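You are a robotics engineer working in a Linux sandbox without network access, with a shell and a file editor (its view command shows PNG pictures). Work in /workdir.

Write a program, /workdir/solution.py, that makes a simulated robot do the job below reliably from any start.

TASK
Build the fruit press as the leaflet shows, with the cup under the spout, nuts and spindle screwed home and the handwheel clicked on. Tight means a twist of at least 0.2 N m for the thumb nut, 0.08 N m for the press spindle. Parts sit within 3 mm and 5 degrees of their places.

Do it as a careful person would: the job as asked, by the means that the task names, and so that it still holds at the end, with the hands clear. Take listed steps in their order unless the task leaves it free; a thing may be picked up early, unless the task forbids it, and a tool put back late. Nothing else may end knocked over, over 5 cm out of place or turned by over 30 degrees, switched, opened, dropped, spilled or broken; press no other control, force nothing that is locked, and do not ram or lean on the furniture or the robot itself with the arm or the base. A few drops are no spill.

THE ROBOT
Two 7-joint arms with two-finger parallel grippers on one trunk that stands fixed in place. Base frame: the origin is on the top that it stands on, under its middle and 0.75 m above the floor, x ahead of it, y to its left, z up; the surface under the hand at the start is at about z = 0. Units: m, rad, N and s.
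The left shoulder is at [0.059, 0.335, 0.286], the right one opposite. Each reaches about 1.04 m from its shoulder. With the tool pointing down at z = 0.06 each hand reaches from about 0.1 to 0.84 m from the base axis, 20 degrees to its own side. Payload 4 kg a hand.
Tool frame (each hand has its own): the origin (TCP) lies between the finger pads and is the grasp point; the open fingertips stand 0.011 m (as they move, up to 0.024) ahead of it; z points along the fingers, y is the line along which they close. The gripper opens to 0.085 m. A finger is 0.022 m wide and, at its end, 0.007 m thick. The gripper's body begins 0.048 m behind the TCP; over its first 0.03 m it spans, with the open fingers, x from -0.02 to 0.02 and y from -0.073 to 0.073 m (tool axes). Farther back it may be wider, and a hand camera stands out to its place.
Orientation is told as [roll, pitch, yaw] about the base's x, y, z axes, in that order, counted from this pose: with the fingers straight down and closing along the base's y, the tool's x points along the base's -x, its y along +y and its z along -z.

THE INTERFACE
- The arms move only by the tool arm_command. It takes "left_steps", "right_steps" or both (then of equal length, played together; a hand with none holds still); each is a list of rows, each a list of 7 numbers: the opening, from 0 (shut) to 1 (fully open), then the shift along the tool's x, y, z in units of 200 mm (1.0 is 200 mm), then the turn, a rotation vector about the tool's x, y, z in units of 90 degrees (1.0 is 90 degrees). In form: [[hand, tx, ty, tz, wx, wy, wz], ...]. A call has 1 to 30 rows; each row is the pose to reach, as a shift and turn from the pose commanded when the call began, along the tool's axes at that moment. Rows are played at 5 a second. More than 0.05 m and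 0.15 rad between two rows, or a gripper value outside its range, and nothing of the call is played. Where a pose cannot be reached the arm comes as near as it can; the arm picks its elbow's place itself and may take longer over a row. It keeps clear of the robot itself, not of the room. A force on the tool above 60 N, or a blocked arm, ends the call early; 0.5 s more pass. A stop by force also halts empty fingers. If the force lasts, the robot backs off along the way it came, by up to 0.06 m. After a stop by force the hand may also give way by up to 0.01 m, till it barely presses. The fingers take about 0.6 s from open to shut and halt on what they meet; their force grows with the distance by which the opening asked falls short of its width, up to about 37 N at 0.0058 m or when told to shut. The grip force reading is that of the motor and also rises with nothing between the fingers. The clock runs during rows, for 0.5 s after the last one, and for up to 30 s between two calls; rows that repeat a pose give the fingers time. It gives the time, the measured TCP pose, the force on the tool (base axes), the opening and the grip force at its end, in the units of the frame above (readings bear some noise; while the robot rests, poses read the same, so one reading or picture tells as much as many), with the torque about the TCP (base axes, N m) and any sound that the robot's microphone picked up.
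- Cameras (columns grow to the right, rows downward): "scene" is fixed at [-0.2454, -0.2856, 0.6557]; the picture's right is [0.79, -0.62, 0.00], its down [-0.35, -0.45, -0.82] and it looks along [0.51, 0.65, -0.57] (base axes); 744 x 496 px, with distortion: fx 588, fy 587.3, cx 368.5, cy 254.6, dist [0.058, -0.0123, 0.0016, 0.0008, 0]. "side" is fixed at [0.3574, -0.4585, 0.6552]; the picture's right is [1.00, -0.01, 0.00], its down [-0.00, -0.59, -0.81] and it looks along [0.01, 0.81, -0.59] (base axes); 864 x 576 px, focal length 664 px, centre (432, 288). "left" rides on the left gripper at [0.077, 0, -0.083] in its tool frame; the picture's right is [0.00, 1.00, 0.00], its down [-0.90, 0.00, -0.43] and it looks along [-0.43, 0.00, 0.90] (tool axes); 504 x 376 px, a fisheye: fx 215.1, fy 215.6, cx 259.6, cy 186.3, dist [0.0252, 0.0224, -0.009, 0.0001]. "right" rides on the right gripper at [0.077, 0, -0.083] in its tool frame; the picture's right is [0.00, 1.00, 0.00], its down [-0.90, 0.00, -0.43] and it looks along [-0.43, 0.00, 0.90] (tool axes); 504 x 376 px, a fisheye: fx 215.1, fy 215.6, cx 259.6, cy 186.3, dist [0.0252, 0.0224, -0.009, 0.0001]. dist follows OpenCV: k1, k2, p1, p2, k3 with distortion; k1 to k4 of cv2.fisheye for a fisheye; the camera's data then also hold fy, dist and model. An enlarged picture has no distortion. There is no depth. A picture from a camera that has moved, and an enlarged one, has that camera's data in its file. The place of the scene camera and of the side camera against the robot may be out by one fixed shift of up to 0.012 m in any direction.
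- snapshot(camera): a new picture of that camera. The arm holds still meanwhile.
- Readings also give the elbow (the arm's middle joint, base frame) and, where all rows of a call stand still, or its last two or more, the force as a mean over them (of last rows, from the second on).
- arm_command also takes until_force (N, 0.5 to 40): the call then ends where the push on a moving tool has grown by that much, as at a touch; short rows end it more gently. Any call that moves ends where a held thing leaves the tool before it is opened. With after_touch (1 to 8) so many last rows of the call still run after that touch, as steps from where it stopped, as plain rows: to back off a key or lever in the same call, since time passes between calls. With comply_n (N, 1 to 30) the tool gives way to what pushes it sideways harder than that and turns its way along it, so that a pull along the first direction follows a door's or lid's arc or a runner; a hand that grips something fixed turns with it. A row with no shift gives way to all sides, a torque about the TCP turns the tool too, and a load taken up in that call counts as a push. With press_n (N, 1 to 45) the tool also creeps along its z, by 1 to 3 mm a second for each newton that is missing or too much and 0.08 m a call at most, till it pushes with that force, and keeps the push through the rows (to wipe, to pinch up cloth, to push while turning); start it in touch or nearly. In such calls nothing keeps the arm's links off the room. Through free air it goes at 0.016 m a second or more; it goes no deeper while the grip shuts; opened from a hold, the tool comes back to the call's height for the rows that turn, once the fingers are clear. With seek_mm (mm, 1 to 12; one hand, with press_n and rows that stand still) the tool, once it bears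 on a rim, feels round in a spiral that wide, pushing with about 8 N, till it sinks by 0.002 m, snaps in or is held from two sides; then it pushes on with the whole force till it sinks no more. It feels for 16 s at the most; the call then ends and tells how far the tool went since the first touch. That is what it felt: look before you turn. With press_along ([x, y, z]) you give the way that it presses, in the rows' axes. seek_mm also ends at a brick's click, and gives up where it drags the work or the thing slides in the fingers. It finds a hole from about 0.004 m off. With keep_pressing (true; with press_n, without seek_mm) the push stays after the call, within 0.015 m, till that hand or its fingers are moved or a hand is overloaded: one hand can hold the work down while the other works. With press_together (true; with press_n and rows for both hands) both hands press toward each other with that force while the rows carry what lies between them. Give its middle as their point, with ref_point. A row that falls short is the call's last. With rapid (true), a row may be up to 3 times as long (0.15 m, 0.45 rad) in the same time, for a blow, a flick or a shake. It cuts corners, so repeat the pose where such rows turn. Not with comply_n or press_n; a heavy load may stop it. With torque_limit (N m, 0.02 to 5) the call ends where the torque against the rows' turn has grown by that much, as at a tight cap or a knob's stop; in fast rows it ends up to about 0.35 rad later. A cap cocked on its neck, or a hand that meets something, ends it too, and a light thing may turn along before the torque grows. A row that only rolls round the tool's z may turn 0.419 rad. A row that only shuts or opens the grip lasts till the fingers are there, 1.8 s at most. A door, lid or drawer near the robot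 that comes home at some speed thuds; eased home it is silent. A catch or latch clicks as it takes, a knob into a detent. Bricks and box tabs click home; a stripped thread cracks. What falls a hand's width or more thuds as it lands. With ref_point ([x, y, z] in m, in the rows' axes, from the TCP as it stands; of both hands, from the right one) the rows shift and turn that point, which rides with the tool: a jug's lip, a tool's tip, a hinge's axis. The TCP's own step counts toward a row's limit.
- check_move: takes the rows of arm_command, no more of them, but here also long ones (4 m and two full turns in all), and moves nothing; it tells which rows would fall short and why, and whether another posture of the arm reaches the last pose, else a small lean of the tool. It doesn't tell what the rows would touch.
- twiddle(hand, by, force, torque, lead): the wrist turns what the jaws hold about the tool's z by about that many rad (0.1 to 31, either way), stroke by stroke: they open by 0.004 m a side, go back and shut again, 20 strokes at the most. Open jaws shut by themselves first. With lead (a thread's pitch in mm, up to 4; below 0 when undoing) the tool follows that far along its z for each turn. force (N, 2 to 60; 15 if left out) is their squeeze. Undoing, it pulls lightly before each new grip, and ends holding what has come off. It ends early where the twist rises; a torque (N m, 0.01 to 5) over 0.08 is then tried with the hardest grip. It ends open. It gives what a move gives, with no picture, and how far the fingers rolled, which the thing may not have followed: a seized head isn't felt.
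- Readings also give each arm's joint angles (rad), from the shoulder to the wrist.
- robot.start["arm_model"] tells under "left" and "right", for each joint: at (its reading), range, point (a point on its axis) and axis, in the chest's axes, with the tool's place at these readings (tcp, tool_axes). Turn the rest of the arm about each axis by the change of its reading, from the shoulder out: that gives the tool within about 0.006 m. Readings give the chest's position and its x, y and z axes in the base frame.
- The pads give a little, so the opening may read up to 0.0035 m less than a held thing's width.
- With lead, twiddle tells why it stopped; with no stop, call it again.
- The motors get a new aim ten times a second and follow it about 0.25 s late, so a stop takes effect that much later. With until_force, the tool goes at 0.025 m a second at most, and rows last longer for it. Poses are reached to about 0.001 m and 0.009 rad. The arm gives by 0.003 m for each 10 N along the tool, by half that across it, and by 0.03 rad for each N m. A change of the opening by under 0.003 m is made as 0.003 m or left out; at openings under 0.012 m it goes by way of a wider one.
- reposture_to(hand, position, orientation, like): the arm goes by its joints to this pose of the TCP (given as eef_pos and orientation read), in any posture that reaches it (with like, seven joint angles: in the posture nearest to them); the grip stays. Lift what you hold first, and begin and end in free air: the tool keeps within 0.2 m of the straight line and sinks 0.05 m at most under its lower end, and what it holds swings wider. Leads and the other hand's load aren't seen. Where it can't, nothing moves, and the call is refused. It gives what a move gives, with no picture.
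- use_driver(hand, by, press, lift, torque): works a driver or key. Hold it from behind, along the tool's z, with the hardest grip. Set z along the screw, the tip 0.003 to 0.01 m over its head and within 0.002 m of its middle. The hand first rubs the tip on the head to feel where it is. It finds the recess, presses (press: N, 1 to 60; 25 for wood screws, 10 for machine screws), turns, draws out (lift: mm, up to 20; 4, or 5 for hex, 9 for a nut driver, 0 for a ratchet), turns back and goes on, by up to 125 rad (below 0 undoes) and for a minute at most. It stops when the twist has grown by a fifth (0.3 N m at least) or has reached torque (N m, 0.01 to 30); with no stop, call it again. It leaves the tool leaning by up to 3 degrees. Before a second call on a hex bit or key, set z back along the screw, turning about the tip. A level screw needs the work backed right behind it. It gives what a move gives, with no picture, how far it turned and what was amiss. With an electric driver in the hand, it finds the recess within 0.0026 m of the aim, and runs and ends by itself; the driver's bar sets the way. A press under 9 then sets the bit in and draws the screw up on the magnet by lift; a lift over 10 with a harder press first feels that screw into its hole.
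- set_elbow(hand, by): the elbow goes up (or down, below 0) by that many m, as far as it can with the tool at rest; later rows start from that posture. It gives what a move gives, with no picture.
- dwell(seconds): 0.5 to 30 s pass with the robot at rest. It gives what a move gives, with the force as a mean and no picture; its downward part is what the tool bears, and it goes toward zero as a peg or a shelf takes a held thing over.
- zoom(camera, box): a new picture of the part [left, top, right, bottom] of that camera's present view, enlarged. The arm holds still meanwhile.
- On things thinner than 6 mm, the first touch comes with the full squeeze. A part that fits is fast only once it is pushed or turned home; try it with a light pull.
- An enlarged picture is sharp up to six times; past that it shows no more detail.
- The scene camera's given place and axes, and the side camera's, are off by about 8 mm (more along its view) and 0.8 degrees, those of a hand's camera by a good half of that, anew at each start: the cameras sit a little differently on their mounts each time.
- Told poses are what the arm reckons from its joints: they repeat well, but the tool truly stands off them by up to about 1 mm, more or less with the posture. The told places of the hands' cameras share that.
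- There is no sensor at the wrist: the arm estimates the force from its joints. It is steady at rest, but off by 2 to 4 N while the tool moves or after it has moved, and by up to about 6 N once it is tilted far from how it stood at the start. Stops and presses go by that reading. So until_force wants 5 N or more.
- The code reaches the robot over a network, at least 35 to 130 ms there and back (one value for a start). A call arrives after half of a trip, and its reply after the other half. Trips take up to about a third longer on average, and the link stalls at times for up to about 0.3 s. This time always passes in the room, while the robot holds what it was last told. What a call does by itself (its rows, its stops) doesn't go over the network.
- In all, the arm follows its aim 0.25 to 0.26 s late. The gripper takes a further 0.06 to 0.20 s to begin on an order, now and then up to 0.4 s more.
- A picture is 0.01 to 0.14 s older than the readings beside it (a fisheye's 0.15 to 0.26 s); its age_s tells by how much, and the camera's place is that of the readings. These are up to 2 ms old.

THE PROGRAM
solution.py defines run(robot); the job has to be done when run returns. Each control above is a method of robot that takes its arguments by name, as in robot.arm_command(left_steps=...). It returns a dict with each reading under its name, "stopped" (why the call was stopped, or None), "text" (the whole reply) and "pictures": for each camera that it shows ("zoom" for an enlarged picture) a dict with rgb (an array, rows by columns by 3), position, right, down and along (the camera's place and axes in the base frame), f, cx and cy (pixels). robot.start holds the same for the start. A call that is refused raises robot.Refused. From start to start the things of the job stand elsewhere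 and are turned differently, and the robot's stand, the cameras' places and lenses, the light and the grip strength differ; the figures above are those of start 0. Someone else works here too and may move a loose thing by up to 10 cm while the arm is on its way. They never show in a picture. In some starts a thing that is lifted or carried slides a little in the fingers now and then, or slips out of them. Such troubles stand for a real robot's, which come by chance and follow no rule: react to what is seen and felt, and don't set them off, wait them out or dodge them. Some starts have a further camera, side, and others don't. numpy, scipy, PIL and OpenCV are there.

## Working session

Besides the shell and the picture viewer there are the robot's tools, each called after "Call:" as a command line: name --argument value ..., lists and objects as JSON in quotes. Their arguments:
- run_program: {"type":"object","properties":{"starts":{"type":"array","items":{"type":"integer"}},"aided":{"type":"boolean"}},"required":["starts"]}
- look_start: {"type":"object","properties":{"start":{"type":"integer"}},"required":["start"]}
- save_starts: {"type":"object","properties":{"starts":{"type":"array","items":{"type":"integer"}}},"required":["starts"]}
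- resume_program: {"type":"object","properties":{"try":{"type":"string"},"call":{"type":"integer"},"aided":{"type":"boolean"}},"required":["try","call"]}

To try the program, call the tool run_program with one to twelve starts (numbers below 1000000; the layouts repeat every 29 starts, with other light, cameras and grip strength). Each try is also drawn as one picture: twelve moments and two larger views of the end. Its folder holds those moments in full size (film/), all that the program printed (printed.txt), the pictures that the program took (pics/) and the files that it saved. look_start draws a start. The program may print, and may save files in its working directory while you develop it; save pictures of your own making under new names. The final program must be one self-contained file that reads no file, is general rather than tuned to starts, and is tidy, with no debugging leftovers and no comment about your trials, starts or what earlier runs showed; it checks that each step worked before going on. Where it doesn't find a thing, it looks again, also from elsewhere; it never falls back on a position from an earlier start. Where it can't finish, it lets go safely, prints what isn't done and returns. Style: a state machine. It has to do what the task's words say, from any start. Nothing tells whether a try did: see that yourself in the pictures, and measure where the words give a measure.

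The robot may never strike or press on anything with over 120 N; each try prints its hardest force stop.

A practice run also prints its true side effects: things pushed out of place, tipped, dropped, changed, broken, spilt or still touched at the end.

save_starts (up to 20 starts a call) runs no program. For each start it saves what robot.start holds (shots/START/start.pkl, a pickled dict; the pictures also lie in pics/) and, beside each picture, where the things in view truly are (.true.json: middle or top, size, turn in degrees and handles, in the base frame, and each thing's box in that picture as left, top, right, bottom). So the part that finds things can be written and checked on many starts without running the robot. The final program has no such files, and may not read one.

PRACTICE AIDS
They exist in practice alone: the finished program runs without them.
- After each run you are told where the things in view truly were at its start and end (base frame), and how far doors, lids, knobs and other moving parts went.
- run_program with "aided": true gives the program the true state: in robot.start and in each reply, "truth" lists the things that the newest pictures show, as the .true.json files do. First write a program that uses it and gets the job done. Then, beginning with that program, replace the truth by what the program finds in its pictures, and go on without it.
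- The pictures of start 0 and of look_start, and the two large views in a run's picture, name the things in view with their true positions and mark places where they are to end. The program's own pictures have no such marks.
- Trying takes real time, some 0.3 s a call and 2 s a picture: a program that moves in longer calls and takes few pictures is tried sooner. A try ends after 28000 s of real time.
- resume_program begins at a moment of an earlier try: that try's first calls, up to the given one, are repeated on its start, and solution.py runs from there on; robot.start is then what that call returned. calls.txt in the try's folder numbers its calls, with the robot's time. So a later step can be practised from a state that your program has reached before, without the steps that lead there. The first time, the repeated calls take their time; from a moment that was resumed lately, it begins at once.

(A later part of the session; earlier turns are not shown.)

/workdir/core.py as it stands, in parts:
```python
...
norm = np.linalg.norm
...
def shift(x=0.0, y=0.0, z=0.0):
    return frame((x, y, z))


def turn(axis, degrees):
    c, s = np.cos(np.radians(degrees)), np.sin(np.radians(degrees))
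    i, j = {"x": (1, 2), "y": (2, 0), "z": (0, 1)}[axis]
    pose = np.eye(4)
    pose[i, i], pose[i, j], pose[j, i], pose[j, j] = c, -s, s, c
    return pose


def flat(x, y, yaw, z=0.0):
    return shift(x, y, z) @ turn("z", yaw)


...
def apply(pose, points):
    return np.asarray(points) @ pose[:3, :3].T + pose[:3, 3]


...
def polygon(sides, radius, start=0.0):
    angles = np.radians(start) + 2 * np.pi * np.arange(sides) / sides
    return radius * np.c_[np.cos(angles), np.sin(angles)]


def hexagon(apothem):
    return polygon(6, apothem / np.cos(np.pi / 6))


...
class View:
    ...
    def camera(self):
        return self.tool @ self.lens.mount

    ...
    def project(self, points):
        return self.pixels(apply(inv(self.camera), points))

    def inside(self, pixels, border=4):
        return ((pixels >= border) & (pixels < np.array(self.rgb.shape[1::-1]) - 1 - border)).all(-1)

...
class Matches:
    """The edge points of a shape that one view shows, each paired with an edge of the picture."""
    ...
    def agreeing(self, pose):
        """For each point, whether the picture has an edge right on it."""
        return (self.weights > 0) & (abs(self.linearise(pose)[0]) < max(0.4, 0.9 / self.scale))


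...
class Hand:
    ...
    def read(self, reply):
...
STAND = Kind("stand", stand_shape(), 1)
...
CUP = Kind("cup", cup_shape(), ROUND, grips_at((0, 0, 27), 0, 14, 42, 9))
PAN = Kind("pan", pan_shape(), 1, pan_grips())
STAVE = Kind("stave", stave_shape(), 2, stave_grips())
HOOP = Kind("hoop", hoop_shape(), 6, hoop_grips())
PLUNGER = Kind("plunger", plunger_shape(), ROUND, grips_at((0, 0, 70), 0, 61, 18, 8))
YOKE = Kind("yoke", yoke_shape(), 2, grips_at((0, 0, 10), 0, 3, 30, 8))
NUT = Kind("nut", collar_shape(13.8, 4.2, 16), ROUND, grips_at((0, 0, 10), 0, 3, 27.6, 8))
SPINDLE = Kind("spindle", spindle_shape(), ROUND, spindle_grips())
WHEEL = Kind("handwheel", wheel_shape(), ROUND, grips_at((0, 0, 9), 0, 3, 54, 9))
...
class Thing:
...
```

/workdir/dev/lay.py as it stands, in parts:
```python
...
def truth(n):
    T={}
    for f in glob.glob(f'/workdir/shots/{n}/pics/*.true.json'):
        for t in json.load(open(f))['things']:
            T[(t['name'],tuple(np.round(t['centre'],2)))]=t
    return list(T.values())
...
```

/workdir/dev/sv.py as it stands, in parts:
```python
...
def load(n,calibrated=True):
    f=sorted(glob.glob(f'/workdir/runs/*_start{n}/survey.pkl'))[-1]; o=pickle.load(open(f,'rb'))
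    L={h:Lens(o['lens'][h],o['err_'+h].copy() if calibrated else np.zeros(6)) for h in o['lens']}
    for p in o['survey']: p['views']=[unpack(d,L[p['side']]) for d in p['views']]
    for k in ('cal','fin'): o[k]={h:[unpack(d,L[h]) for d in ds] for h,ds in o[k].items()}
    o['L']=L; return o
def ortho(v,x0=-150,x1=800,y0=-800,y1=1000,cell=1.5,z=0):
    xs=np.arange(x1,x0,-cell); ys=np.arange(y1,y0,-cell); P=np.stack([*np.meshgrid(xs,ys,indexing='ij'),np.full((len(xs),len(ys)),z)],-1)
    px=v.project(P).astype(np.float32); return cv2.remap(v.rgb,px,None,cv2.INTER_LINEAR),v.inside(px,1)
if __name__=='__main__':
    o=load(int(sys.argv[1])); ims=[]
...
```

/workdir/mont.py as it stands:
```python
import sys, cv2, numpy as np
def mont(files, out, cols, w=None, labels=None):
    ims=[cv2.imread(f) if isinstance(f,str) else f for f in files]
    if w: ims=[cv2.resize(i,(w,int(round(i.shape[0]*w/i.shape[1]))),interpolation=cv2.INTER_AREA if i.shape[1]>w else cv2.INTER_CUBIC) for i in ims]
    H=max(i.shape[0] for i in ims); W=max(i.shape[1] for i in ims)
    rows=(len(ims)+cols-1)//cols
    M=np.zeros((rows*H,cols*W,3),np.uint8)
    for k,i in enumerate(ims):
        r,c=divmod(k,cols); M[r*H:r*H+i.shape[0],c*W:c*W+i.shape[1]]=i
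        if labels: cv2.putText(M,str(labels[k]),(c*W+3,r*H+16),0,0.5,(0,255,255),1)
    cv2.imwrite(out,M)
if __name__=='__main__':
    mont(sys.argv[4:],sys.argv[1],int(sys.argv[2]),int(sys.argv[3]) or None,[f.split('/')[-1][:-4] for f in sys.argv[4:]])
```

Call:
run_program --starts '[9,12,13,14,15,16,17,18,19]' --aided true

```text
start 9: the program ran to its end; ended at 115 s after 73 calls; force stops 0; side effects: none; picture: runs/025_start9/film.png
truly, at the start (base frame, m): press stand middle [0.353, -0.045, 0.101], turned -80.0 degrees; juice cup middle [0.352, 0.388, 0.02], turned -101.0 degrees; juice pan middle [0.326, 0.186, 0.012], turned -89.0 degrees; oak stave middle [0.154, -0.23, 0.047], turned -78.0 degrees; oak stave middle [0.168, -0.3, 0.047], turned -78.0 degrees; oak stave middle [0.193, -0.221, 0.047], turned -78.0 degrees; oak stave middle [0.207, -0.292, 0.047], turned -78.0 degrees; oak stave middle [0.232, -0.213, 0.047], turned -78.0 degrees; oak stave middle [0.247, -0.284, 0.047], turned -78.0 degrees; basket hoop middle [0.083, 0.176, 0.008], turned -127.0 degrees; press plunger middle [0.38, -0.21, 0.039], turned -90.0 degrees; press yoke middle [0.178, -0.019, 0.01], turned -84.0 degrees; thumb nut middle [0.166, 0.285, 0.008], turned -127.0 degrees; thumb nut middle [0.104, 0.061, 0.008], turned -172.0 degrees; press spindle middle [0.414, -0.325, 0.014], turned -107.0 degrees; handwheel middle [0.593, -0.298, 0.009], turned 134.0 degrees
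truly, at the end (base frame, m): press stand middle [0.353, -0.045, 0.101], turned -80.0 degrees; juice cup middle [0.352, 0.388, 0.02], turned -101.0 degrees; juice pan middle [0.326, 0.186, 0.012], turned -89.0 degrees; oak stave middle [0.154, -0.23, 0.047], turned -78.0 degrees; oak stave middle [0.168, -0.3, 0.047], turned -78.0 degrees; oak stave middle [0.193, -0.221, 0.047], turned -78.0 degrees; oak stave middle [0.207, -0.292, 0.047], turned -78.0 degrees; oak stave middle [0.232, -0.213, 0.047], turned -78.0 degrees; oak stave middle [0.247, -0.284, 0.047], turned -78.0 degrees; basket hoop middle [0.083, 0.176, 0.008], turned -127.0 degrees; press plunger middle [0.38, -0.21, 0.039], turned -90.0 degrees; press yoke middle [0.178, -0.019, 0.01], turned -84.0 degrees; thumb nut middle [0.166, 0.285, 0.008], turned -127.0 degrees; thumb nut middle [0.104, 0.061, 0.008], turned -172.0 degrees; press spindle middle [0.414, -0.325, 0.014], turned -107.0 degrees; handwheel middle [0.593, -0.298, 0.009], turned 134.0 degrees

start 12: the program ran to its end; ended at 112 s after 73 calls; force stops 0; side effects: none; picture: runs/025_start12/film.png
truly, at the start (base frame, m): press stand middle [0.34, 0.014, 0.101], turned -4.0 degrees; juice cup middle [0.143, 0.099, 0.02], turned 91.0 degrees; juice pan middle [0.407, 0.209, 0.012], turned -85.0 degrees; oak stave middle [0.215, -0.16, 0.047], turned -94.0 degrees; oak stave middle [0.21, -0.232, 0.047], turned -94.0 degrees; oak stave middle [0.255, -0.163, 0.047], turned -94.0 degrees; oak stave middle [0.25, -0.235, 0.047], turned -94.0 degrees; oak stave middle [0.295, -0.165, 0.047], turned -94.0 degrees; oak stave middle [0.29, -0.237, 0.047], turned -94.0 degrees; basket hoop middle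 [0.2, 0.252, 0.008], turned -177.0 degrees; press plunger middle [0.424, -0.172, 0.039], turned -170.0 degrees; press yoke middle [0.12, -0.065, 0.01], turned -102.0 degrees; thumb nut middle [0.282, 0.376, 0.008], turned -44.0 degrees; thumb nut middle [0.352, -0.323, 0.008], turned -173.0 degrees; press spindle middle [0.237, -0.311, 0.014], turned -175.0 degrees; handwheel middle [0.567, -0.36, 0.009], turned -120.0 degrees
truly, at the end (base frame, m): press stand middle [0.34, 0.014, 0.101], turned -4.0 degrees; juice cup middle [0.143, 0.099, 0.02], turned 91.0 degrees; juice pan middle [0.407, 0.209, 0.012], turned -85.0 degrees; oak stave middle [0.215, -0.16, 0.047], turned -94.0 degrees; oak stave middle [0.21, -0.232, 0.047], turned -94.0 degrees; oak stave middle [0.255, -0.163, 0.047], turned -94.0 degrees; oak stave middle [0.25, -0.235, 0.047], turned -94.0 degrees; oak stave middle [0.295, -0.165, 0.047], turned -94.0 degrees; oak stave middle [0.29, -0.237, 0.047], turned -94.0 degrees; basket hoop middle [0.2, 0.252, 0.008], turned -177.0 degrees; press plunger middle [0.424, -0.172, 0.039], turned -170.0 degrees; press yoke middle [0.12, -0.065, 0.01], turned -102.0 degrees; thumb nut middle [0.282, 0.376, 0.008], turned -44.0 degrees; thumb nut middle [0.352, -0.323, 0.008], turned -173.0 degrees; press spindle middle [0.237, -0.311, 0.014], turned -175.0 degrees; handwheel middle [0.567, -0.36, 0.009], turned -120.0 degrees

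start 13: the program ran to its end; ended at 108 s after 72 calls; force stops 0; side effects: none; picture: runs/025_start13/film.png
truly, at the start (base frame, m): press stand middle [0.327, 0.057, 0.101], turned -91.0 degrees; juice cup middle [0.122, 0.236, 0.02], turned 154.0 degrees; juice pan middle [0.292, 0.254, 0.012], turned 0.0 degrees; oak stave middle [0.242, -0.094, 0.047], turned -91.0 degrees; oak stave middle [0.241, -0.166, 0.047], turned -91.0 degrees; oak stave middle [0.282, -0.094, 0.047], turned -91.0 degrees; oak stave middle [0.281, -0.166, 0.047], turned -91.0 degrees; oak stave middle [0.322, -0.095, 0.047], turned -91.0 degrees; oak stave middle [0.321, -0.167, 0.047], turned -91.0 degrees; basket hoop middle [0.233, 0.443, 0.008], turned 82.0 degrees; press plunger middle [0.391, -0.113, 0.039], turned -178.0 degrees; press yoke middle [0.13, 0.003, 0.01], turned 59.0 degrees; thumb nut middle [0.183, 0.131, 0.008], turned -154.0 degrees; thumb nut middle [0.086, 0.163, 0.008], turned -60.0 degrees; press spindle middle [0.176, -0.195, 0.014], turned 175.0 degrees; handwheel middle [0.531, -0.258, 0.009], turned 175.0 degrees
truly, at the end (base frame, m): press stand middle [0.327, 0.057, 0.101], turned -91.0 degrees; juice cup middle [0.122, 0.236, 0.02], turned 154.0 degrees; juice pan middle [0.292, 0.254, 0.012], turned 0.0 degrees; oak stave middle [0.242, -0.094, 0.047], turned -91.0 degrees; oak stave middle [0.241, -0.166, 0.047], turned -91.0 degrees; oak stave middle [0.282, -0.094, 0.047], turned -91.0 degrees; oak stave middle [0.281, -0.166, 0.047], turned -91.0 degrees; oak stave middle [0.322, -0.095, 0.047], turned -91.0 degrees; oak stave middle [0.321, -0.167, 0.047], turned -91.0 degrees; basket hoop middle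 [0.233, 0.443, 0.008], turned 82.0 degrees; press plunger middle [0.391, -0.113, 0.039], turned -178.0 degrees; press yoke middle [0.13, 0.003, 0.01], turned 59.0 degrees; thumb nut middle [0.183, 0.131, 0.008], turned -154.0 degrees; thumb nut middle [0.086, 0.163, 0.008], turned -60.0 degrees; press spindle middle [0.176, -0.195, 0.014], turned 175.0 degrees; handwheel middle [0.531, -0.258, 0.009], turned 175.0 degrees

start 14: the program ran to its end; ended at 107 s after 71 calls; force stops 0; side effects: none; picture: runs/025_start14/film.png
truly, at the start (base frame, m): press stand middle [0.374, 0.069, 0.101], turned -80.0 degrees; juice cup middle [0.34, 0.445, 0.02], turned -148.0 degrees; juice pan middle [0.412, 0.285, 0.012], turned -94.0 degrees; oak stave middle [0.269, -0.166, 0.047], turned -81.0 degrees; oak stave middle [0.28, -0.237, 0.047], turned -81.0 degrees; oak stave middle [0.309, -0.16, 0.047], turned -81.0 degrees; oak stave middle [0.32, -0.231, 0.047], turned -81.0 degrees; oak stave middle [0.348, -0.154, 0.047], turned -81.0 degrees; oak stave middle [0.359, -0.225, 0.047], turned -81.0 degrees; basket hoop middle [0.235, 0.345, 0.008], turned 173.0 degrees; press plunger middle [0.5, -0.31, 0.039], turned -70.0 degrees; press yoke middle [0.151, 0.111, 0.01], turned 116.0 degrees; thumb nut middle [0.28, 0.234, 0.008], turned 36.0 degrees; thumb nut middle [0.2, -0.268, 0.008], turned 152.0 degrees; press spindle middle [0.137, -0.042, 0.014], turned -127.0 degrees; handwheel middle [0.443, -0.112, 0.009], turned -168.0 degrees
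truly, at the end (base frame, m): press stand middle [0.374, 0.069, 0.101], turned -80.0 degrees; juice cup middle [0.34, 0.445, 0.02], turned -148.0 degrees; juice pan middle [0.412, 0.285, 0.012], turned -94.0 degrees; oak stave middle [0.269, -0.166, 0.047], turned -81.0 degrees; oak stave middle [0.28, -0.237, 0.047], turned -81.0 degrees; oak stave middle [0.309, -0.16, 0.047], turned -81.0 degrees; oak stave middle [0.32, -0.231, 0.047], turned -81.0 degrees; oak stave middle [0.348, -0.154, 0.047], turned -81.0 degrees; oak stave middle [0.359, -0.225, 0.047], turned -81.0 degrees; basket hoop middle [0.235, 0.345, 0.008], turned 173.0 degrees; press plunger middle [0.5, -0.31, 0.039], turned -70.0 degrees; press yoke middle [0.151, 0.111, 0.01], turned 116.0 degrees; thumb nut middle [0.28, 0.234, 0.008], turned 36.0 degrees; thumb nut middle [0.2, -0.268, 0.008], turned 152.0 degrees; press spindle middle [0.137, -0.042, 0.014], turned -127.0 degrees; handwheel middle [0.443, -0.112, 0.009], turned -168.0 degrees

start 15: the program ran to its end; ended at 105 s after 71 calls; force stops 0; side effects: none; picture: runs/025_start15/film.png
truly, at the start (base frame, m): press stand middle [0.414, 0.123, 0.101], turned -92.0 degrees; juice cup middle [0.267, 0.365, 0.02], turned 80.0 degrees; juice pan middle [0.39, 0.335, 0.012], turned -83.0 degrees; oak stave middle [0.286, -0.077, 0.047], turned -100.0 degrees; oak stave middle [0.273, -0.148, 0.047], turned -100.0 degrees; oak stave middle [0.325, -0.085, 0.047], turned -100.0 degrees; oak stave middle [0.312, -0.155, 0.047], turned -100.0 degrees; oak stave middle [0.365, -0.092, 0.047], turned -100.0 degrees; oak stave middle [0.352, -0.163, 0.047], turned -100.0 degrees; basket hoop middle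 [0.234, 0.248, 0.008], turned -174.0 degrees; press plunger middle [0.473, -0.044, 0.039], turned -6.0 degrees; press yoke middle [0.133, 0.13, 0.01], turned 15.0 degrees; thumb nut middle [0.139, 0.349, 0.008], turned 91.0 degrees; thumb nut middle [0.209, 0.008, 0.008], turned -141.0 degrees; press spindle middle [0.077, -0.143, 0.014], turned 29.0 degrees; handwheel middle [0.674, -0.176, 0.009], turned -27.0 degrees
truly, at the end (base frame, m): press stand middle [0.414, 0.123, 0.101], turned -92.0 degrees; juice cup middle [0.267, 0.365, 0.02], turned 80.0 degrees; juice pan middle [0.39, 0.335, 0.012], turned -83.0 degrees; oak stave middle [0.286, -0.077, 0.047], turned -100.0 degrees; oak stave middle [0.273, -0.148, 0.047], turned -100.0 degrees; oak stave middle [0.325, -0.085, 0.047], turned -100.0 degrees; oak stave middle [0.312, -0.155, 0.047], turned -100.0 degrees; oak stave middle [0.365, -0.092, 0.047], turned -100.0 degrees; oak stave middle [0.352, -0.163, 0.047], turned -100.0 degrees; basket hoop middle [0.234, 0.248, 0.008], turned -174.0 degrees; press plunger middle [0.473, -0.044, 0.039], turned -6.0 degrees; press yoke middle [0.133, 0.13, 0.01], turned 15.0 degrees; thumb nut middle [0.139, 0.349, 0.008], turned 91.0 degrees; thumb nut middle [0.209, 0.008, 0.008], turned -141.0 degrees; press spindle middle [0.077, -0.143, 0.014], turned 29.0 degrees; handwheel middle [0.674, -0.176, 0.009], turned -27.0 degrees

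start 16: the program ran to its end; ended at 109 s after 72 calls; force stops 0; side effects: none; picture: runs/025_start16/film.png
truly, at the start (base frame, m): press stand middle [0.396, 0.024, 0.101], turned -89.0 degrees; juice cup middle [0.111, 0.145, 0.02], turned 97.0 degrees; juice pan middle [0.378, 0.23, 0.012], turned -90.0 degrees; oak stave middle [0.254, -0.142, 0.047], turned -95.0 degrees; oak stave middle [0.248, -0.214, 0.047], turned -95.0 degrees; oak stave middle [0.294, -0.145, 0.047], turned -95.0 degrees; oak stave middle [0.288, -0.217, 0.047], turned -95.0 degrees; oak stave middle [0.334, -0.149, 0.047], turned -95.0 degrees; oak stave middle [0.327, -0.221, 0.047], turned -95.0 degrees; basket hoop middle [0.217, 0.304, 0.008], turned 29.0 degrees; press plunger middle [0.48, -0.401, 0.039], turned 94.0 degrees; press yoke middle [0.235, 0.039, 0.01], turned -79.0 degrees; thumb nut middle [0.467, -0.119, 0.008], turned 14.0 degrees; thumb nut middle [0.174, -0.253, 0.008], turned 151.0 degrees; press spindle middle [0.406, -0.115, 0.014], turned -12.0 degrees; handwheel middle [0.501, -0.284, 0.009], turned 23.0 degrees
truly, at the end (base frame, m): press stand middle [0.396, 0.024, 0.101], turned -89.0 degrees; juice cup middle [0.111, 0.145, 0.02], turned 97.0 degrees; juice pan middle [0.378, 0.23, 0.012], turned -90.0 degrees; oak stave middle [0.254, -0.142, 0.047], turned -95.0 degrees; oak stave middle [0.248, -0.214, 0.047], turned -95.0 degrees; oak stave middle [0.294, -0.145, 0.047], turned -95.0 degrees; oak stave middle [0.288, -0.217, 0.047], turned -95.0 degrees; oak stave middle [0.334, -0.149, 0.047], turned -95.0 degrees; oak stave middle [0.327, -0.221, 0.047], turned -95.0 degrees; basket hoop middle [0.217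, 0.304, 0.008], turned 29.0 degrees; press plunger middle [0.48, -0.401, 0.039], turned 94.0 degrees; press yoke middle [0.235, 0.039, 0.01], turned -79.0 degrees; thumb nut middle [0.467, -0.119, 0.008], turned 14.0 degrees; thumb nut middle [0.174, -0.253, 0.008], turned 151.0 degrees; press spindle middle [0.406, -0.115, 0.014], turned -12.0 degrees; handwheel middle [0.501, -0.284, 0.009], turned 23.0 degrees

start 17: the program ran to its end; ended at 113 s after 72 calls; force stops 0; side effects: none; picture: runs/025_start17/film.png
truly, at the start (base frame, m): press stand middle [0.412, -0.001, 0.101], turned -89.0 degrees; juice cup middle [0.562, 0.337, 0.02], turned 81.0 degrees; juice pan middle [0.383, 0.21, 0.012], turned -84.0 degrees; oak stave middle [0.279, -0.163, 0.047], turned -95.0 degrees; oak stave middle [0.274, -0.234, 0.047], turned -95.0 degrees; oak stave middle [0.319, -0.166, 0.047], turned -95.0 degrees; oak stave middle [0.313, -0.238, 0.047], turned -95.0 degrees; oak stave middle [0.359, -0.169, 0.047], turned -95.0 degrees; oak stave middle [0.353, -0.241, 0.047], turned -95.0 degrees; basket hoop middle [0.217, 0.284, 0.008], turned 166.0 degrees; press plunger middle [0.45, -0.163, 0.039], turned -84.0 degrees; press yoke middle [0.236, 0.061, 0.01], turned -101.0 degrees; thumb nut middle [0.099, -0.039, 0.008], turned 78.0 degrees; thumb nut middle [0.156, -0.036, 0.008], turned -138.0 degrees; press spindle middle [0.217, -0.302, 0.014], turned 104.0 degrees; handwheel middle [0.574, -0.256, 0.009], turned -133.0 degrees
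truly, at the end (base frame, m): press stand middle [0.412, -0.001, 0.101], turned -89.0 degrees; juice cup middle [0.562, 0.337, 0.02], turned 81.0 degrees; juice pan middle [0.383, 0.21, 0.012], turned -84.0 degrees; oak stave middle [0.279, -0.163, 0.047], turned -95.0 degrees; oak stave middle [0.274, -0.234, 0.047], turned -95.0 degrees; oak stave middle [0.319, -0.166, 0.047], turned -95.0 degrees; oak stave middle [0.313, -0.238, 0.047], turned -95.0 degrees; oak stave middle [0.359, -0.169, 0.047], turned -95.0 degrees; oak stave middle [0.353, -0.241, 0.047], turned -95.0 degrees; basket hoop middle [0.217, 0.284, 0.008], turned 166.0 degrees; press plunger middle [0.45, -0.163, 0.039], turned -84.0 degrees; press yoke middle [0.236, 0.061, 0.01], turned -101.0 degrees; thumb nut middle [0.099, -0.039, 0.008], turned 78.0 degrees; thumb nut middle [0.156, -0.036, 0.008], turned -138.0 degrees; press spindle middle [0.217, -0.302, 0.014], turned 104.0 degrees; handwheel middle [0.574, -0.256, 0.009], turned -133.0 degrees

start 18: the program ran to its end; ended at 87 s after 74 calls; force stops 0; side effects: none; picture: runs/025_start18/film.png
truly, at the start (base frame, m): press stand middle [0.352, 0.479, 0.101], turned -97.0 degrees; juice cup middle [0.449, 0.793, 0.02], turned -151.0 degrees; juice pan middle [0.37, 0.686, 0.012], turned -91.0 degrees; oak stave middle [0.21, 0.27, 0.047], turned -111.0 degrees; oak stave middle [0.184, 0.202, 0.047], turned -111.0 degrees; oak stave middle [0.247, 0.255, 0.047], turned -111.0 degrees; oak stave middle [0.221, 0.188, 0.047], turned -111.0 degrees; oak stave middle [0.284, 0.241, 0.047], turned -111.0 degrees; oak stave middle [0.259, 0.174, 0.047], turned -111.0 degrees; basket hoop middle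 [0.206, 0.67, 0.008], turned -88.0 degrees; press plunger middle [0.393, 0.294, 0.039], turned -117.0 degrees; press yoke middle [0.085, 0.499, 0.01], turned -30.0 degrees; thumb nut middle [0.193, 0.385, 0.008], turned -104.0 degrees; thumb nut middle [0.045, 0.614, 0.008], turned -80.0 degrees; press spindle middle [0.458, 0.116, 0.014], turned -96.0 degrees; handwheel middle [0.549, 0.206, 0.009], turned 80.0 degrees
truly, at the end (base frame, m): press stand middle [0.352, 0.479, 0.101], turned -97.0 degrees; juice cup middle [0.449, 0.793, 0.02], turned -151.0 degrees; juice pan middle [0.37, 0.686, 0.012], turned -91.0 degrees; oak stave middle [0.21, 0.27, 0.047], turned -111.0 degrees; oak stave middle [0.184, 0.202, 0.047], turned -111.0 degrees; oak stave middle [0.247, 0.255, 0.047], turned -111.0 degrees; oak stave middle [0.221, 0.188, 0.047], turned -111.0 degrees; oak stave middle [0.284, 0.241, 0.047], turned -111.0 degrees; oak stave middle [0.259, 0.174, 0.047], turned -111.0 degrees; basket hoop middle [0.206, 0.67, 0.008], turned -88.0 degrees; press plunger middle [0.393, 0.294, 0.039], turned -117.0 degrees; press yoke middle [0.085, 0.499, 0.01], turned -30.0 degrees; thumb nut middle [0.193, 0.385, 0.008], turned -104.0 degrees; thumb nut middle [0.045, 0.614, 0.008], turned -80.0 degrees; press spindle middle [0.458, 0.116, 0.014], turned -96.0 degrees; handwheel middle [0.549, 0.206, 0.009], turned 80.0 degrees

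start 19: the program ran to its end; ended at 106 s after 77 calls; force stops 0; side effects: none; picture: runs/025_start19/film.png
truly, at the start (base frame, m): press stand middle [0.337, 0.261, 0.101], turned -106.0 degrees; juice cup middle [0.234, 0.578, 0.02], turned -49.0 degrees; juice pan middle [0.372, 0.47, 0.012], turned -90.0 degrees; oak stave middle [0.229, 0.09, 0.047], turned -91.0 degrees; oak stave middle [0.228, 0.018, 0.047], turned -91.0 degrees; oak stave middle [0.269, 0.089, 0.047], turned -91.0 degrees; oak stave middle [0.268, 0.017, 0.047], turned -91.0 degrees; oak stave middle [0.309, 0.088, 0.047], turned -91.0 degrees; oak stave middle [0.308, 0.016, 0.047], turned -91.0 degrees; basket hoop middle [0.111, 0.548, 0.008], turned 71.0 degrees; press plunger middle [0.46, -0.108, 0.039], turned -86.0 degrees; press yoke middle [0.161, 0.292, 0.01], turned 91.0 degrees; thumb nut middle [0.044, 0.23, 0.008], turned 33.0 degrees; thumb nut middle [0.072, 0.16, 0.008], turned -175.0 degrees; press spindle middle [0.273, -0.073, 0.014], turned -177.0 degrees; handwheel middle [0.432, 0.059, 0.009], turned -78.0 degrees
truly, at the end (base frame, m): press stand middle [0.337, 0.261, 0.101], turned -106.0 degrees; juice cup middle [0.234, 0.578, 0.02], turned -49.0 degrees; juice pan middle [0.372, 0.47, 0.012], turned -90.0 degrees; oak stave middle [0.229, 0.09, 0.047], turned -91.0 degrees; oak stave middle [0.228, 0.018, 0.047], turned -91.0 degrees; oak stave middle [0.269, 0.089, 0.047], turned -91.0 degrees; oak stave middle [0.268, 0.017, 0.047], turned -91.0 degrees; oak stave middle [0.309, 0.088, 0.047], turned -91.0 degrees; oak stave middle [0.308, 0.016, 0.047], turned -91.0 degrees; basket hoop middle [0.111, 0.548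, 0.008], turned 71.0 degrees; press plunger middle [0.46, -0.108, 0.039], turned -86.0 degrees; press yoke middle [0.161, 0.292, 0.01], turned 91.0 degrees; thumb nut middle [0.044, 0.23, 0.008], turned 33.0 degrees; thumb nut middle [0.072, 0.16, 0.008], turned -175.0 degrees; press spindle middle [0.273, -0.073, 0.014], turned -177.0 degrees; handwheel middle [0.432, 0.059, 0.009], turned -78.0 degrees
```

```bash
cd /workdir && cat > dev/s1.py <<'EOF'
from sv import *
ims=[]; labs=[]
for n in map(int,sys.argv[1:]):
    o=load(n); im=0; best=1e9
    xs=np.arange(800,-150,-2.5); ys=np.arange(1000,-700,-2.5); G=np.stack(np.meshgrid(xs,ys,indexing='ij'),-1)
    for p in o['survey']:
        for v in p['views']:
            a,m=ortho(v,y0=-700,cell=2.5); d=np.where(m,norm(G-v.camera[:2,3],axis=-1),1e9); im=np.where((d<best)[...,None],a,im); best=np.minimum(best,d)
    ims.append(np.uint8(im)[...,::-1].copy()); labs.append(n)
mont(ims,'/workdir/tmp/m.png',3,None,labs)
EOF
python3 dev/s1.py 0 1 2 4 5 6 7 8 9 10 11 12
```

```text
(no output)
```

View /workdir/tmp/m.png

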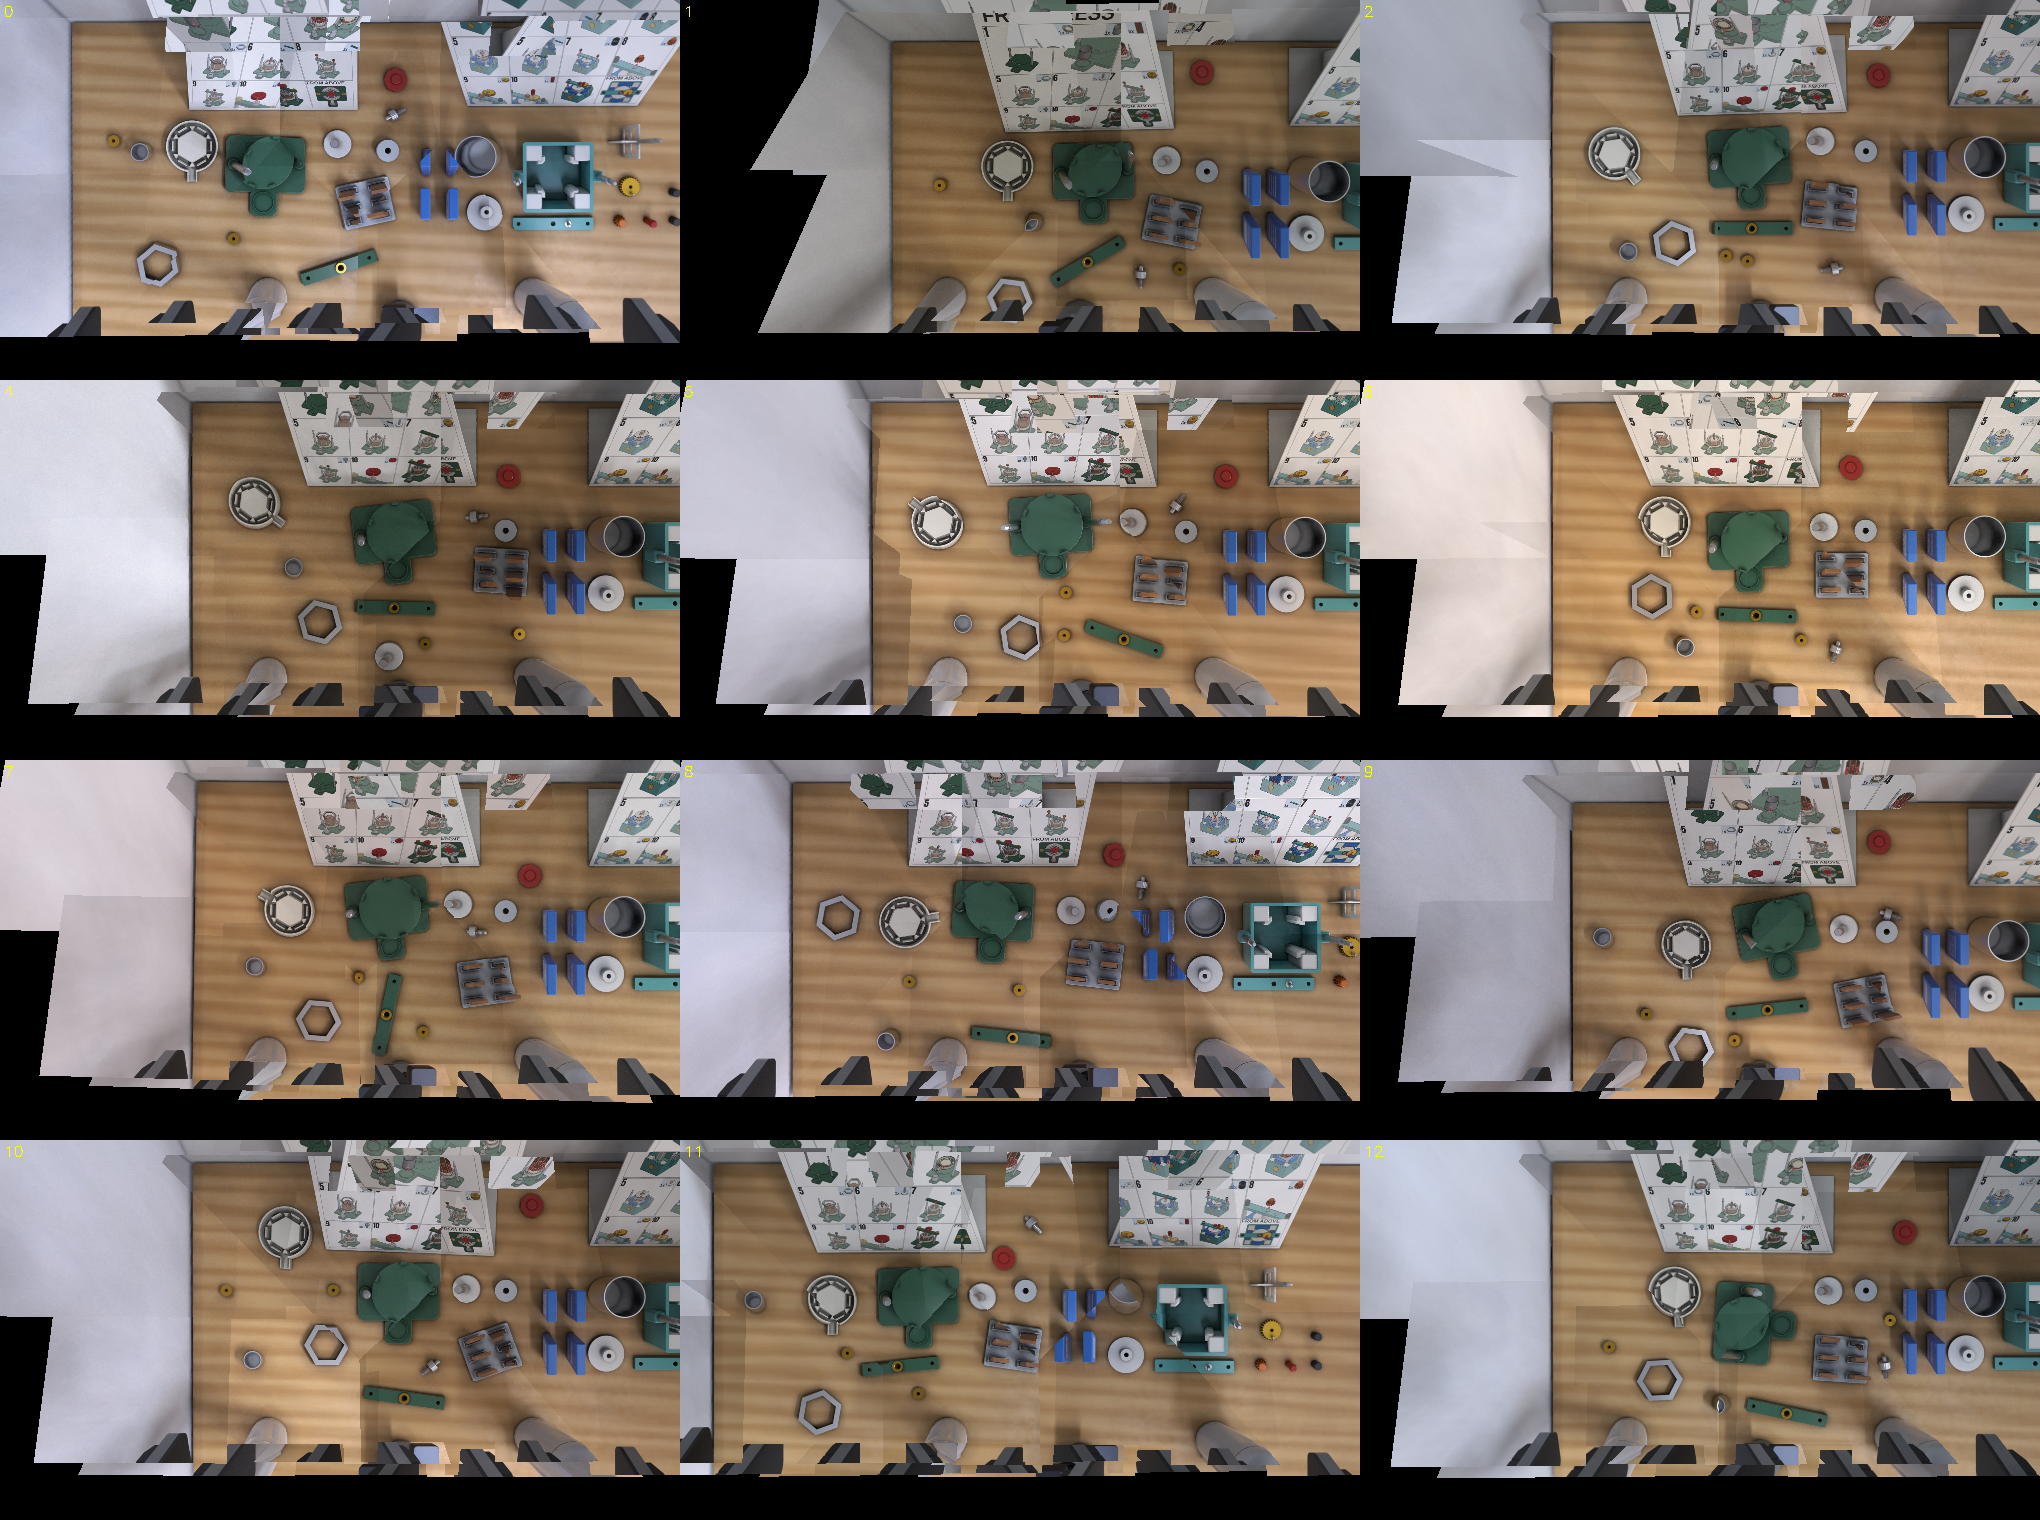

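```bash
cd /workdir && cat >> dev/sv.py <<'EOF'
NAMES={'press stand':STAND,'juice cup':CUP,'juice pan':PAN,'oak stave':STAVE,'basket hoop':HOOP,'press plunger':PLUNGER,'press yoke':YOKE,'thumb nut':NUT,'press spindle':SPINDLE,'handwheel':WHEEL}
def true_things(n):
    import re
    f=sorted(glob.glob(f'/workdir/runs/*_start{n}/survey.pkl'))[-1]
    out=[]
    for t in truth(n):
        if t['name'] not in NAMES: continue
        k=NAMES[t['name']]; x,y,z=np.array(t['centre'])*1000; a=t['yaw']
        P={STAND:flat(x,y,a-90)@shift(-30),PAN:flat(x,y,a-90)@shift(-12),HOOP:flat(x,y,a+30),STAVE:flat(x,y,a,12),SPINDLE:flat(x,y,a+180,14)@turn('y',90)@shift(z=-27)}.get(k,flat(x,y,a))
        out.append(Thing(k,P))
    return out
def show(T): return np.r_[T[:3,3],np.degrees(Rotation.from_matrix(T[:3,:3]).as_euler('xyz'))]
def draw(v,items,others=(),reach=1):
    im=np.ascontiguousarray(v.rgb[...,::-1]).copy()
    for shape,pose in items:
        oth=[o for o in [*others,*items,v.gripper] if o[1] is not pose]
        m=Matches(v,shape,pose,reach,oth); ok=m.agreeing(pose)
        for u,k in zip(v.project(apply(pose,m.points)),ok): cv2.circle(im,tuple(int(a) for a in np.round(u*16)),14,(0,255,0) if k else (255,0,255),-1,cv2.LINE_AA,4)
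    return im
EOF
python3 - <<'EOF'
s=open('/workdir/dev/sv.py').read()
i=s.index("if __name__"); j=s.index("NAMES=")
open('/workdir/dev/sv.py','w').write(s[:i]+s[j:]+s[i:j])
EOF
cat > dev/s2.py <<'EOF'
from sv import *
import collections
D=collections.defaultdict(list); ims=[]
probe={STAND:[(x,y,59) for x in (-30,0,30) for y in(-30,0,30)],CUP:[(x,y,38) for x in(-8,0,8) for y in(-8,0,8)],PAN:[(x,y,16) for x in(-15,0,15) for y in(-15,0,15)],STAVE:[(x,0,70) for x in(-12,-6,0,6,12)],HOOP:[(*p,16) for p in hexagon(42.5)],PLUNGER:[(*p,12) for p in polygon(8,25)],YOKE:[(x,0,16) for x in(-60,-45,-30,30,45,60)],NUT:[(*p,16) for p in polygon(8,9)],SPINDLE:[(-14,0,33),(-5,0,12),(-5,0,47),(-12,5,33),(-12,-5,33)],WHEEL:[(*p,14) for p in polygon(8,19)]}
for n in range(20):
    o=load(n); T=true_things(n)
    for h in('left','right'):
        vs=[v for p in o['survey'] if p['side']==h for v in p['views']]
        px=np.concatenate([v.rgb[::6,::6].reshape(-1,3) for v in vs]).astype(float)+4; uv=np.log(px[:,[0,2]]/px[:,[1]])
        m=(uv[:,0]>.1)&(uv[:,0]<.6)&(uv[:,1]<-.15)&(uv[:,1]>-.9); tab=np.median(uv[m],0)
        print(n,h,'table',tab,'spread',np.percentile(uv[m],[5,95],axis=0).T.ravel()-np.repeat(tab,2),'share %.2f'%m.mean())
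        for v in vs:
            for t in T:
                P=apply(t.pose,np.array(probe[t.kind],float)); u=v.project(P)
                if v.inside(u).all() and norm(P[0,:2]-v.camera[:2,3])<300:
                    c=np.median(v.rgb[u[:,1].round().astype(int),u[:,0].round().astype(int)],0)+4.; D[t.kind.name].append([*(np.log(c[[0,2]]/c[1])-tab),c[1]])
for k,a in D.items(): print(k,len(a),np.percentile(a,[2,10,50,90,98],axis=0).T.round(2).tolist())
EOF
python3 dev/s2.py
```

```text
0 left table [ 0.18 -0.23] spread [-0.04  0.04 -0.06  0.07] share 0.45
0 right table [ 0.19 -0.23] spread [-0.03  0.04 -0.06  0.07] share 0.51
1 left table [ 0.23 -0.37] spread [-0.05  0.04 -0.07  0.1 ] share 0.44
1 right table [ 0.21 -0.33] spread [-0.04  0.04 -0.06  0.08] share 0.48
2 left table [ 0.19 -0.29] spread [-0.04  0.04 -0.06  0.09] share 0.48
2 right table [ 0.23 -0.3 ] spread [-0.04  0.04 -0.06  0.08] share 0.52
3 left table [ 0.21 -0.29] spread [-0.04  0.04 -0.06  0.09] share 0.40
3 right table [ 0.21 -0.27] spread [-0.05  0.04 -0.06  0.08] share 0.49
4 left table [ 0.24 -0.34] spread [-0.05  0.04 -0.07  0.09] share 0.49
4 right table [ 0.25 -0.35] spread [-0.06  0.04 -0.07  0.12] share 0.54
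5 left table [ 0.23 -0.3 ] spread [-0.04  0.04 -0.06  0.09] share 0.51
5 right table [ 0.26 -0.37] spread [-0.05  0.04 -0.06  0.13] share 0.54
6 left table [ 0.26 -0.39] spread [-0.05  0.04 -0.06  0.12] share 0.49
6 right table [ 0.24 -0.37] spread [-0.05  0.05 -0.07  0.11] share 0.55
7 left table [ 0.27 -0.34] spread [-0.05  0.04 -0.06  0.1 ] share 0.49
7 right table [ 0.22 -0.31] spread [-0.05  0.05 -0.06  0.08] share 0.53
8 left table [ 0.23 -0.28] spread [-0.05  0.04 -0.06  0.08] share 0.49
8 right table [ 0.23 -0.28] spread [-0.05  0.05 -0.06  0.07] share 0.55
9 left table [ 0.22 -0.3 ] spread [-0.05  0.05 -0.07  0.09] share 0.42
9 right table [ 0.24 -0.32] spread [-0.04  0.04 -0.07  0.07] share 0.49
10 left table [ 0.21 -0.28] spread [-0.04  0.04 -0.06  0.08] share 0.48
10 right table [ 0.24 -0.32] spread [-0.04  0.04 -0.06  0.08] share 0.52
11 left table [ 0.2  -0.29] spread [-0.05  0.04 -0.06  0.1 ] share 0.49
11 right table [ 0.21 -0.29] spread [-0.04  0.04 -0.06  0.07] share 0.55
12 left table [ 0.19 -0.29] spread [-0.04  0.04 -0.06  0.09] share 0.47
12 right table [ 0.19 -0.28] spread [-0.05  0.04 -0.07  0.08] share 0.52
13 left table [ 0.25 -0.37] spread [-0.05  0.03 -0.06  0.1 ] share 0.43
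13 right table [ 0.27 -0.37] spread [-0.06  0.04 -0.06  0.11] share 0.51
14 left table [ 0.17 -0.3 ] spread [-0.04  0.04 -0.06  0.08] share 0.47
14 right table [ 0.21 -0.34] spread [-0.06  0.05 -0.07  0.13] share 0.54
15 left table [ 0.2 -0.3] spread [-0.04  0.04 -0.06  0.08] share 0.50
15 right table [ 0.21 -0.29] spread [-0.05  0.05 -0.07  0.08] share 0.54
16 left table [ 0.22 -0.34] spread [-0.05  0.04 -0.06  0.11] share 0.49
16 right table [ 0.24 -0.35] spread [-0.06  0.05 -0.07  0.11] share 0.53
17 left table [ 0.18 -0.28] spread [-0.04  0.05 -0.06  0.08] share 0.46
17 right table [ 0.17 -0.28] spread [-0.04  0.04 -0.06  0.08] share 0.50
18 left table [ 0.27 -0.35] spread [-0.04  0.05 -0.06  0.09] share 0.48
18 right table [ 0.22 -0.33] spread [-0.04  0.04 -0.06  0.07] share 0.49
19 left table [ 0.17 -0.28] spread [-0.04  0.04 -0.06  0.07] share 0.46
19 right table [ 0.24 -0.33] spread [-0.05  0.04 -0.06  0.09] share 0.50
stand 43 [[-0.69, -0.67, -0.64, -0.59, -0.55], [0.11, 0.12, 0.14, 0.17, 0.19], [67.0, 74.2, 83.0, 97.8, 102.28]]
plunger 57 [[-0.23, -0.23, -0.22, -0.21, -0.2], [0.31, 0.32, 0.33, 0.34, 0.34], [128.68, 137.8, 163.0, 181.3, 194.78]]
spindle 48 [[-0.25, -0.24, -0.22, -0.19, -0.18], [0.33, 0.34, 0.36, 0.37, 0.46], [98.88, 106.0, 126.0, 156.3, 170.02]]
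handwheel 28 [[0.69, 0.72, 0.76, 0.82, 0.86], [0.25, 0.26, 0.28, 0.31, 0.32], [37.77, 38.35, 42.25, 50.75, 54.46]]
stave 309 [[0.04, 0.09, 0.13, 0.15, 0.16], [-0.09, -0.06, -0.01, 0.08, 0.14], [63.0, 70.0, 84.0, 104.0, 116.0]]
yoke 37 [[-0.69, -0.66, -0.61, -0.51, -0.43], [0.12, 0.14, 0.16, 0.21, 0.28], [71.4, 78.6, 93.0, 111.0, 127.42]]
nut 76 [[-0.04, 0.01, 0.04, 0.05, 0.07], [-0.81, -0.76, -0.69, -0.64, -0.56], [69.75, 81.75, 108.75, 134.0, 201.25]]
cup 29 [[-0.25, -0.25, -0.23, -0.2, -0.2], [0.33, 0.34, 0.37, 0.38, 0.4], [65.48, 71.6, 87.0, 113.4, 122.32]]
pan 45 [[-0.22, -0.21, -0.2, -0.19, -0.19], [0.27, 0.27, 0.28, 0.29, 0.3], [151.56, 156.6, 172.0, 209.0, 215.12]]
hoop 22 [[-0.24, -0.23, -0.22, -0.22, -0.21], [0.35, 0.36, 0.37, 0.38, 0.4], [118.26, 125.4, 146.25, 165.9, 173.35]]
```

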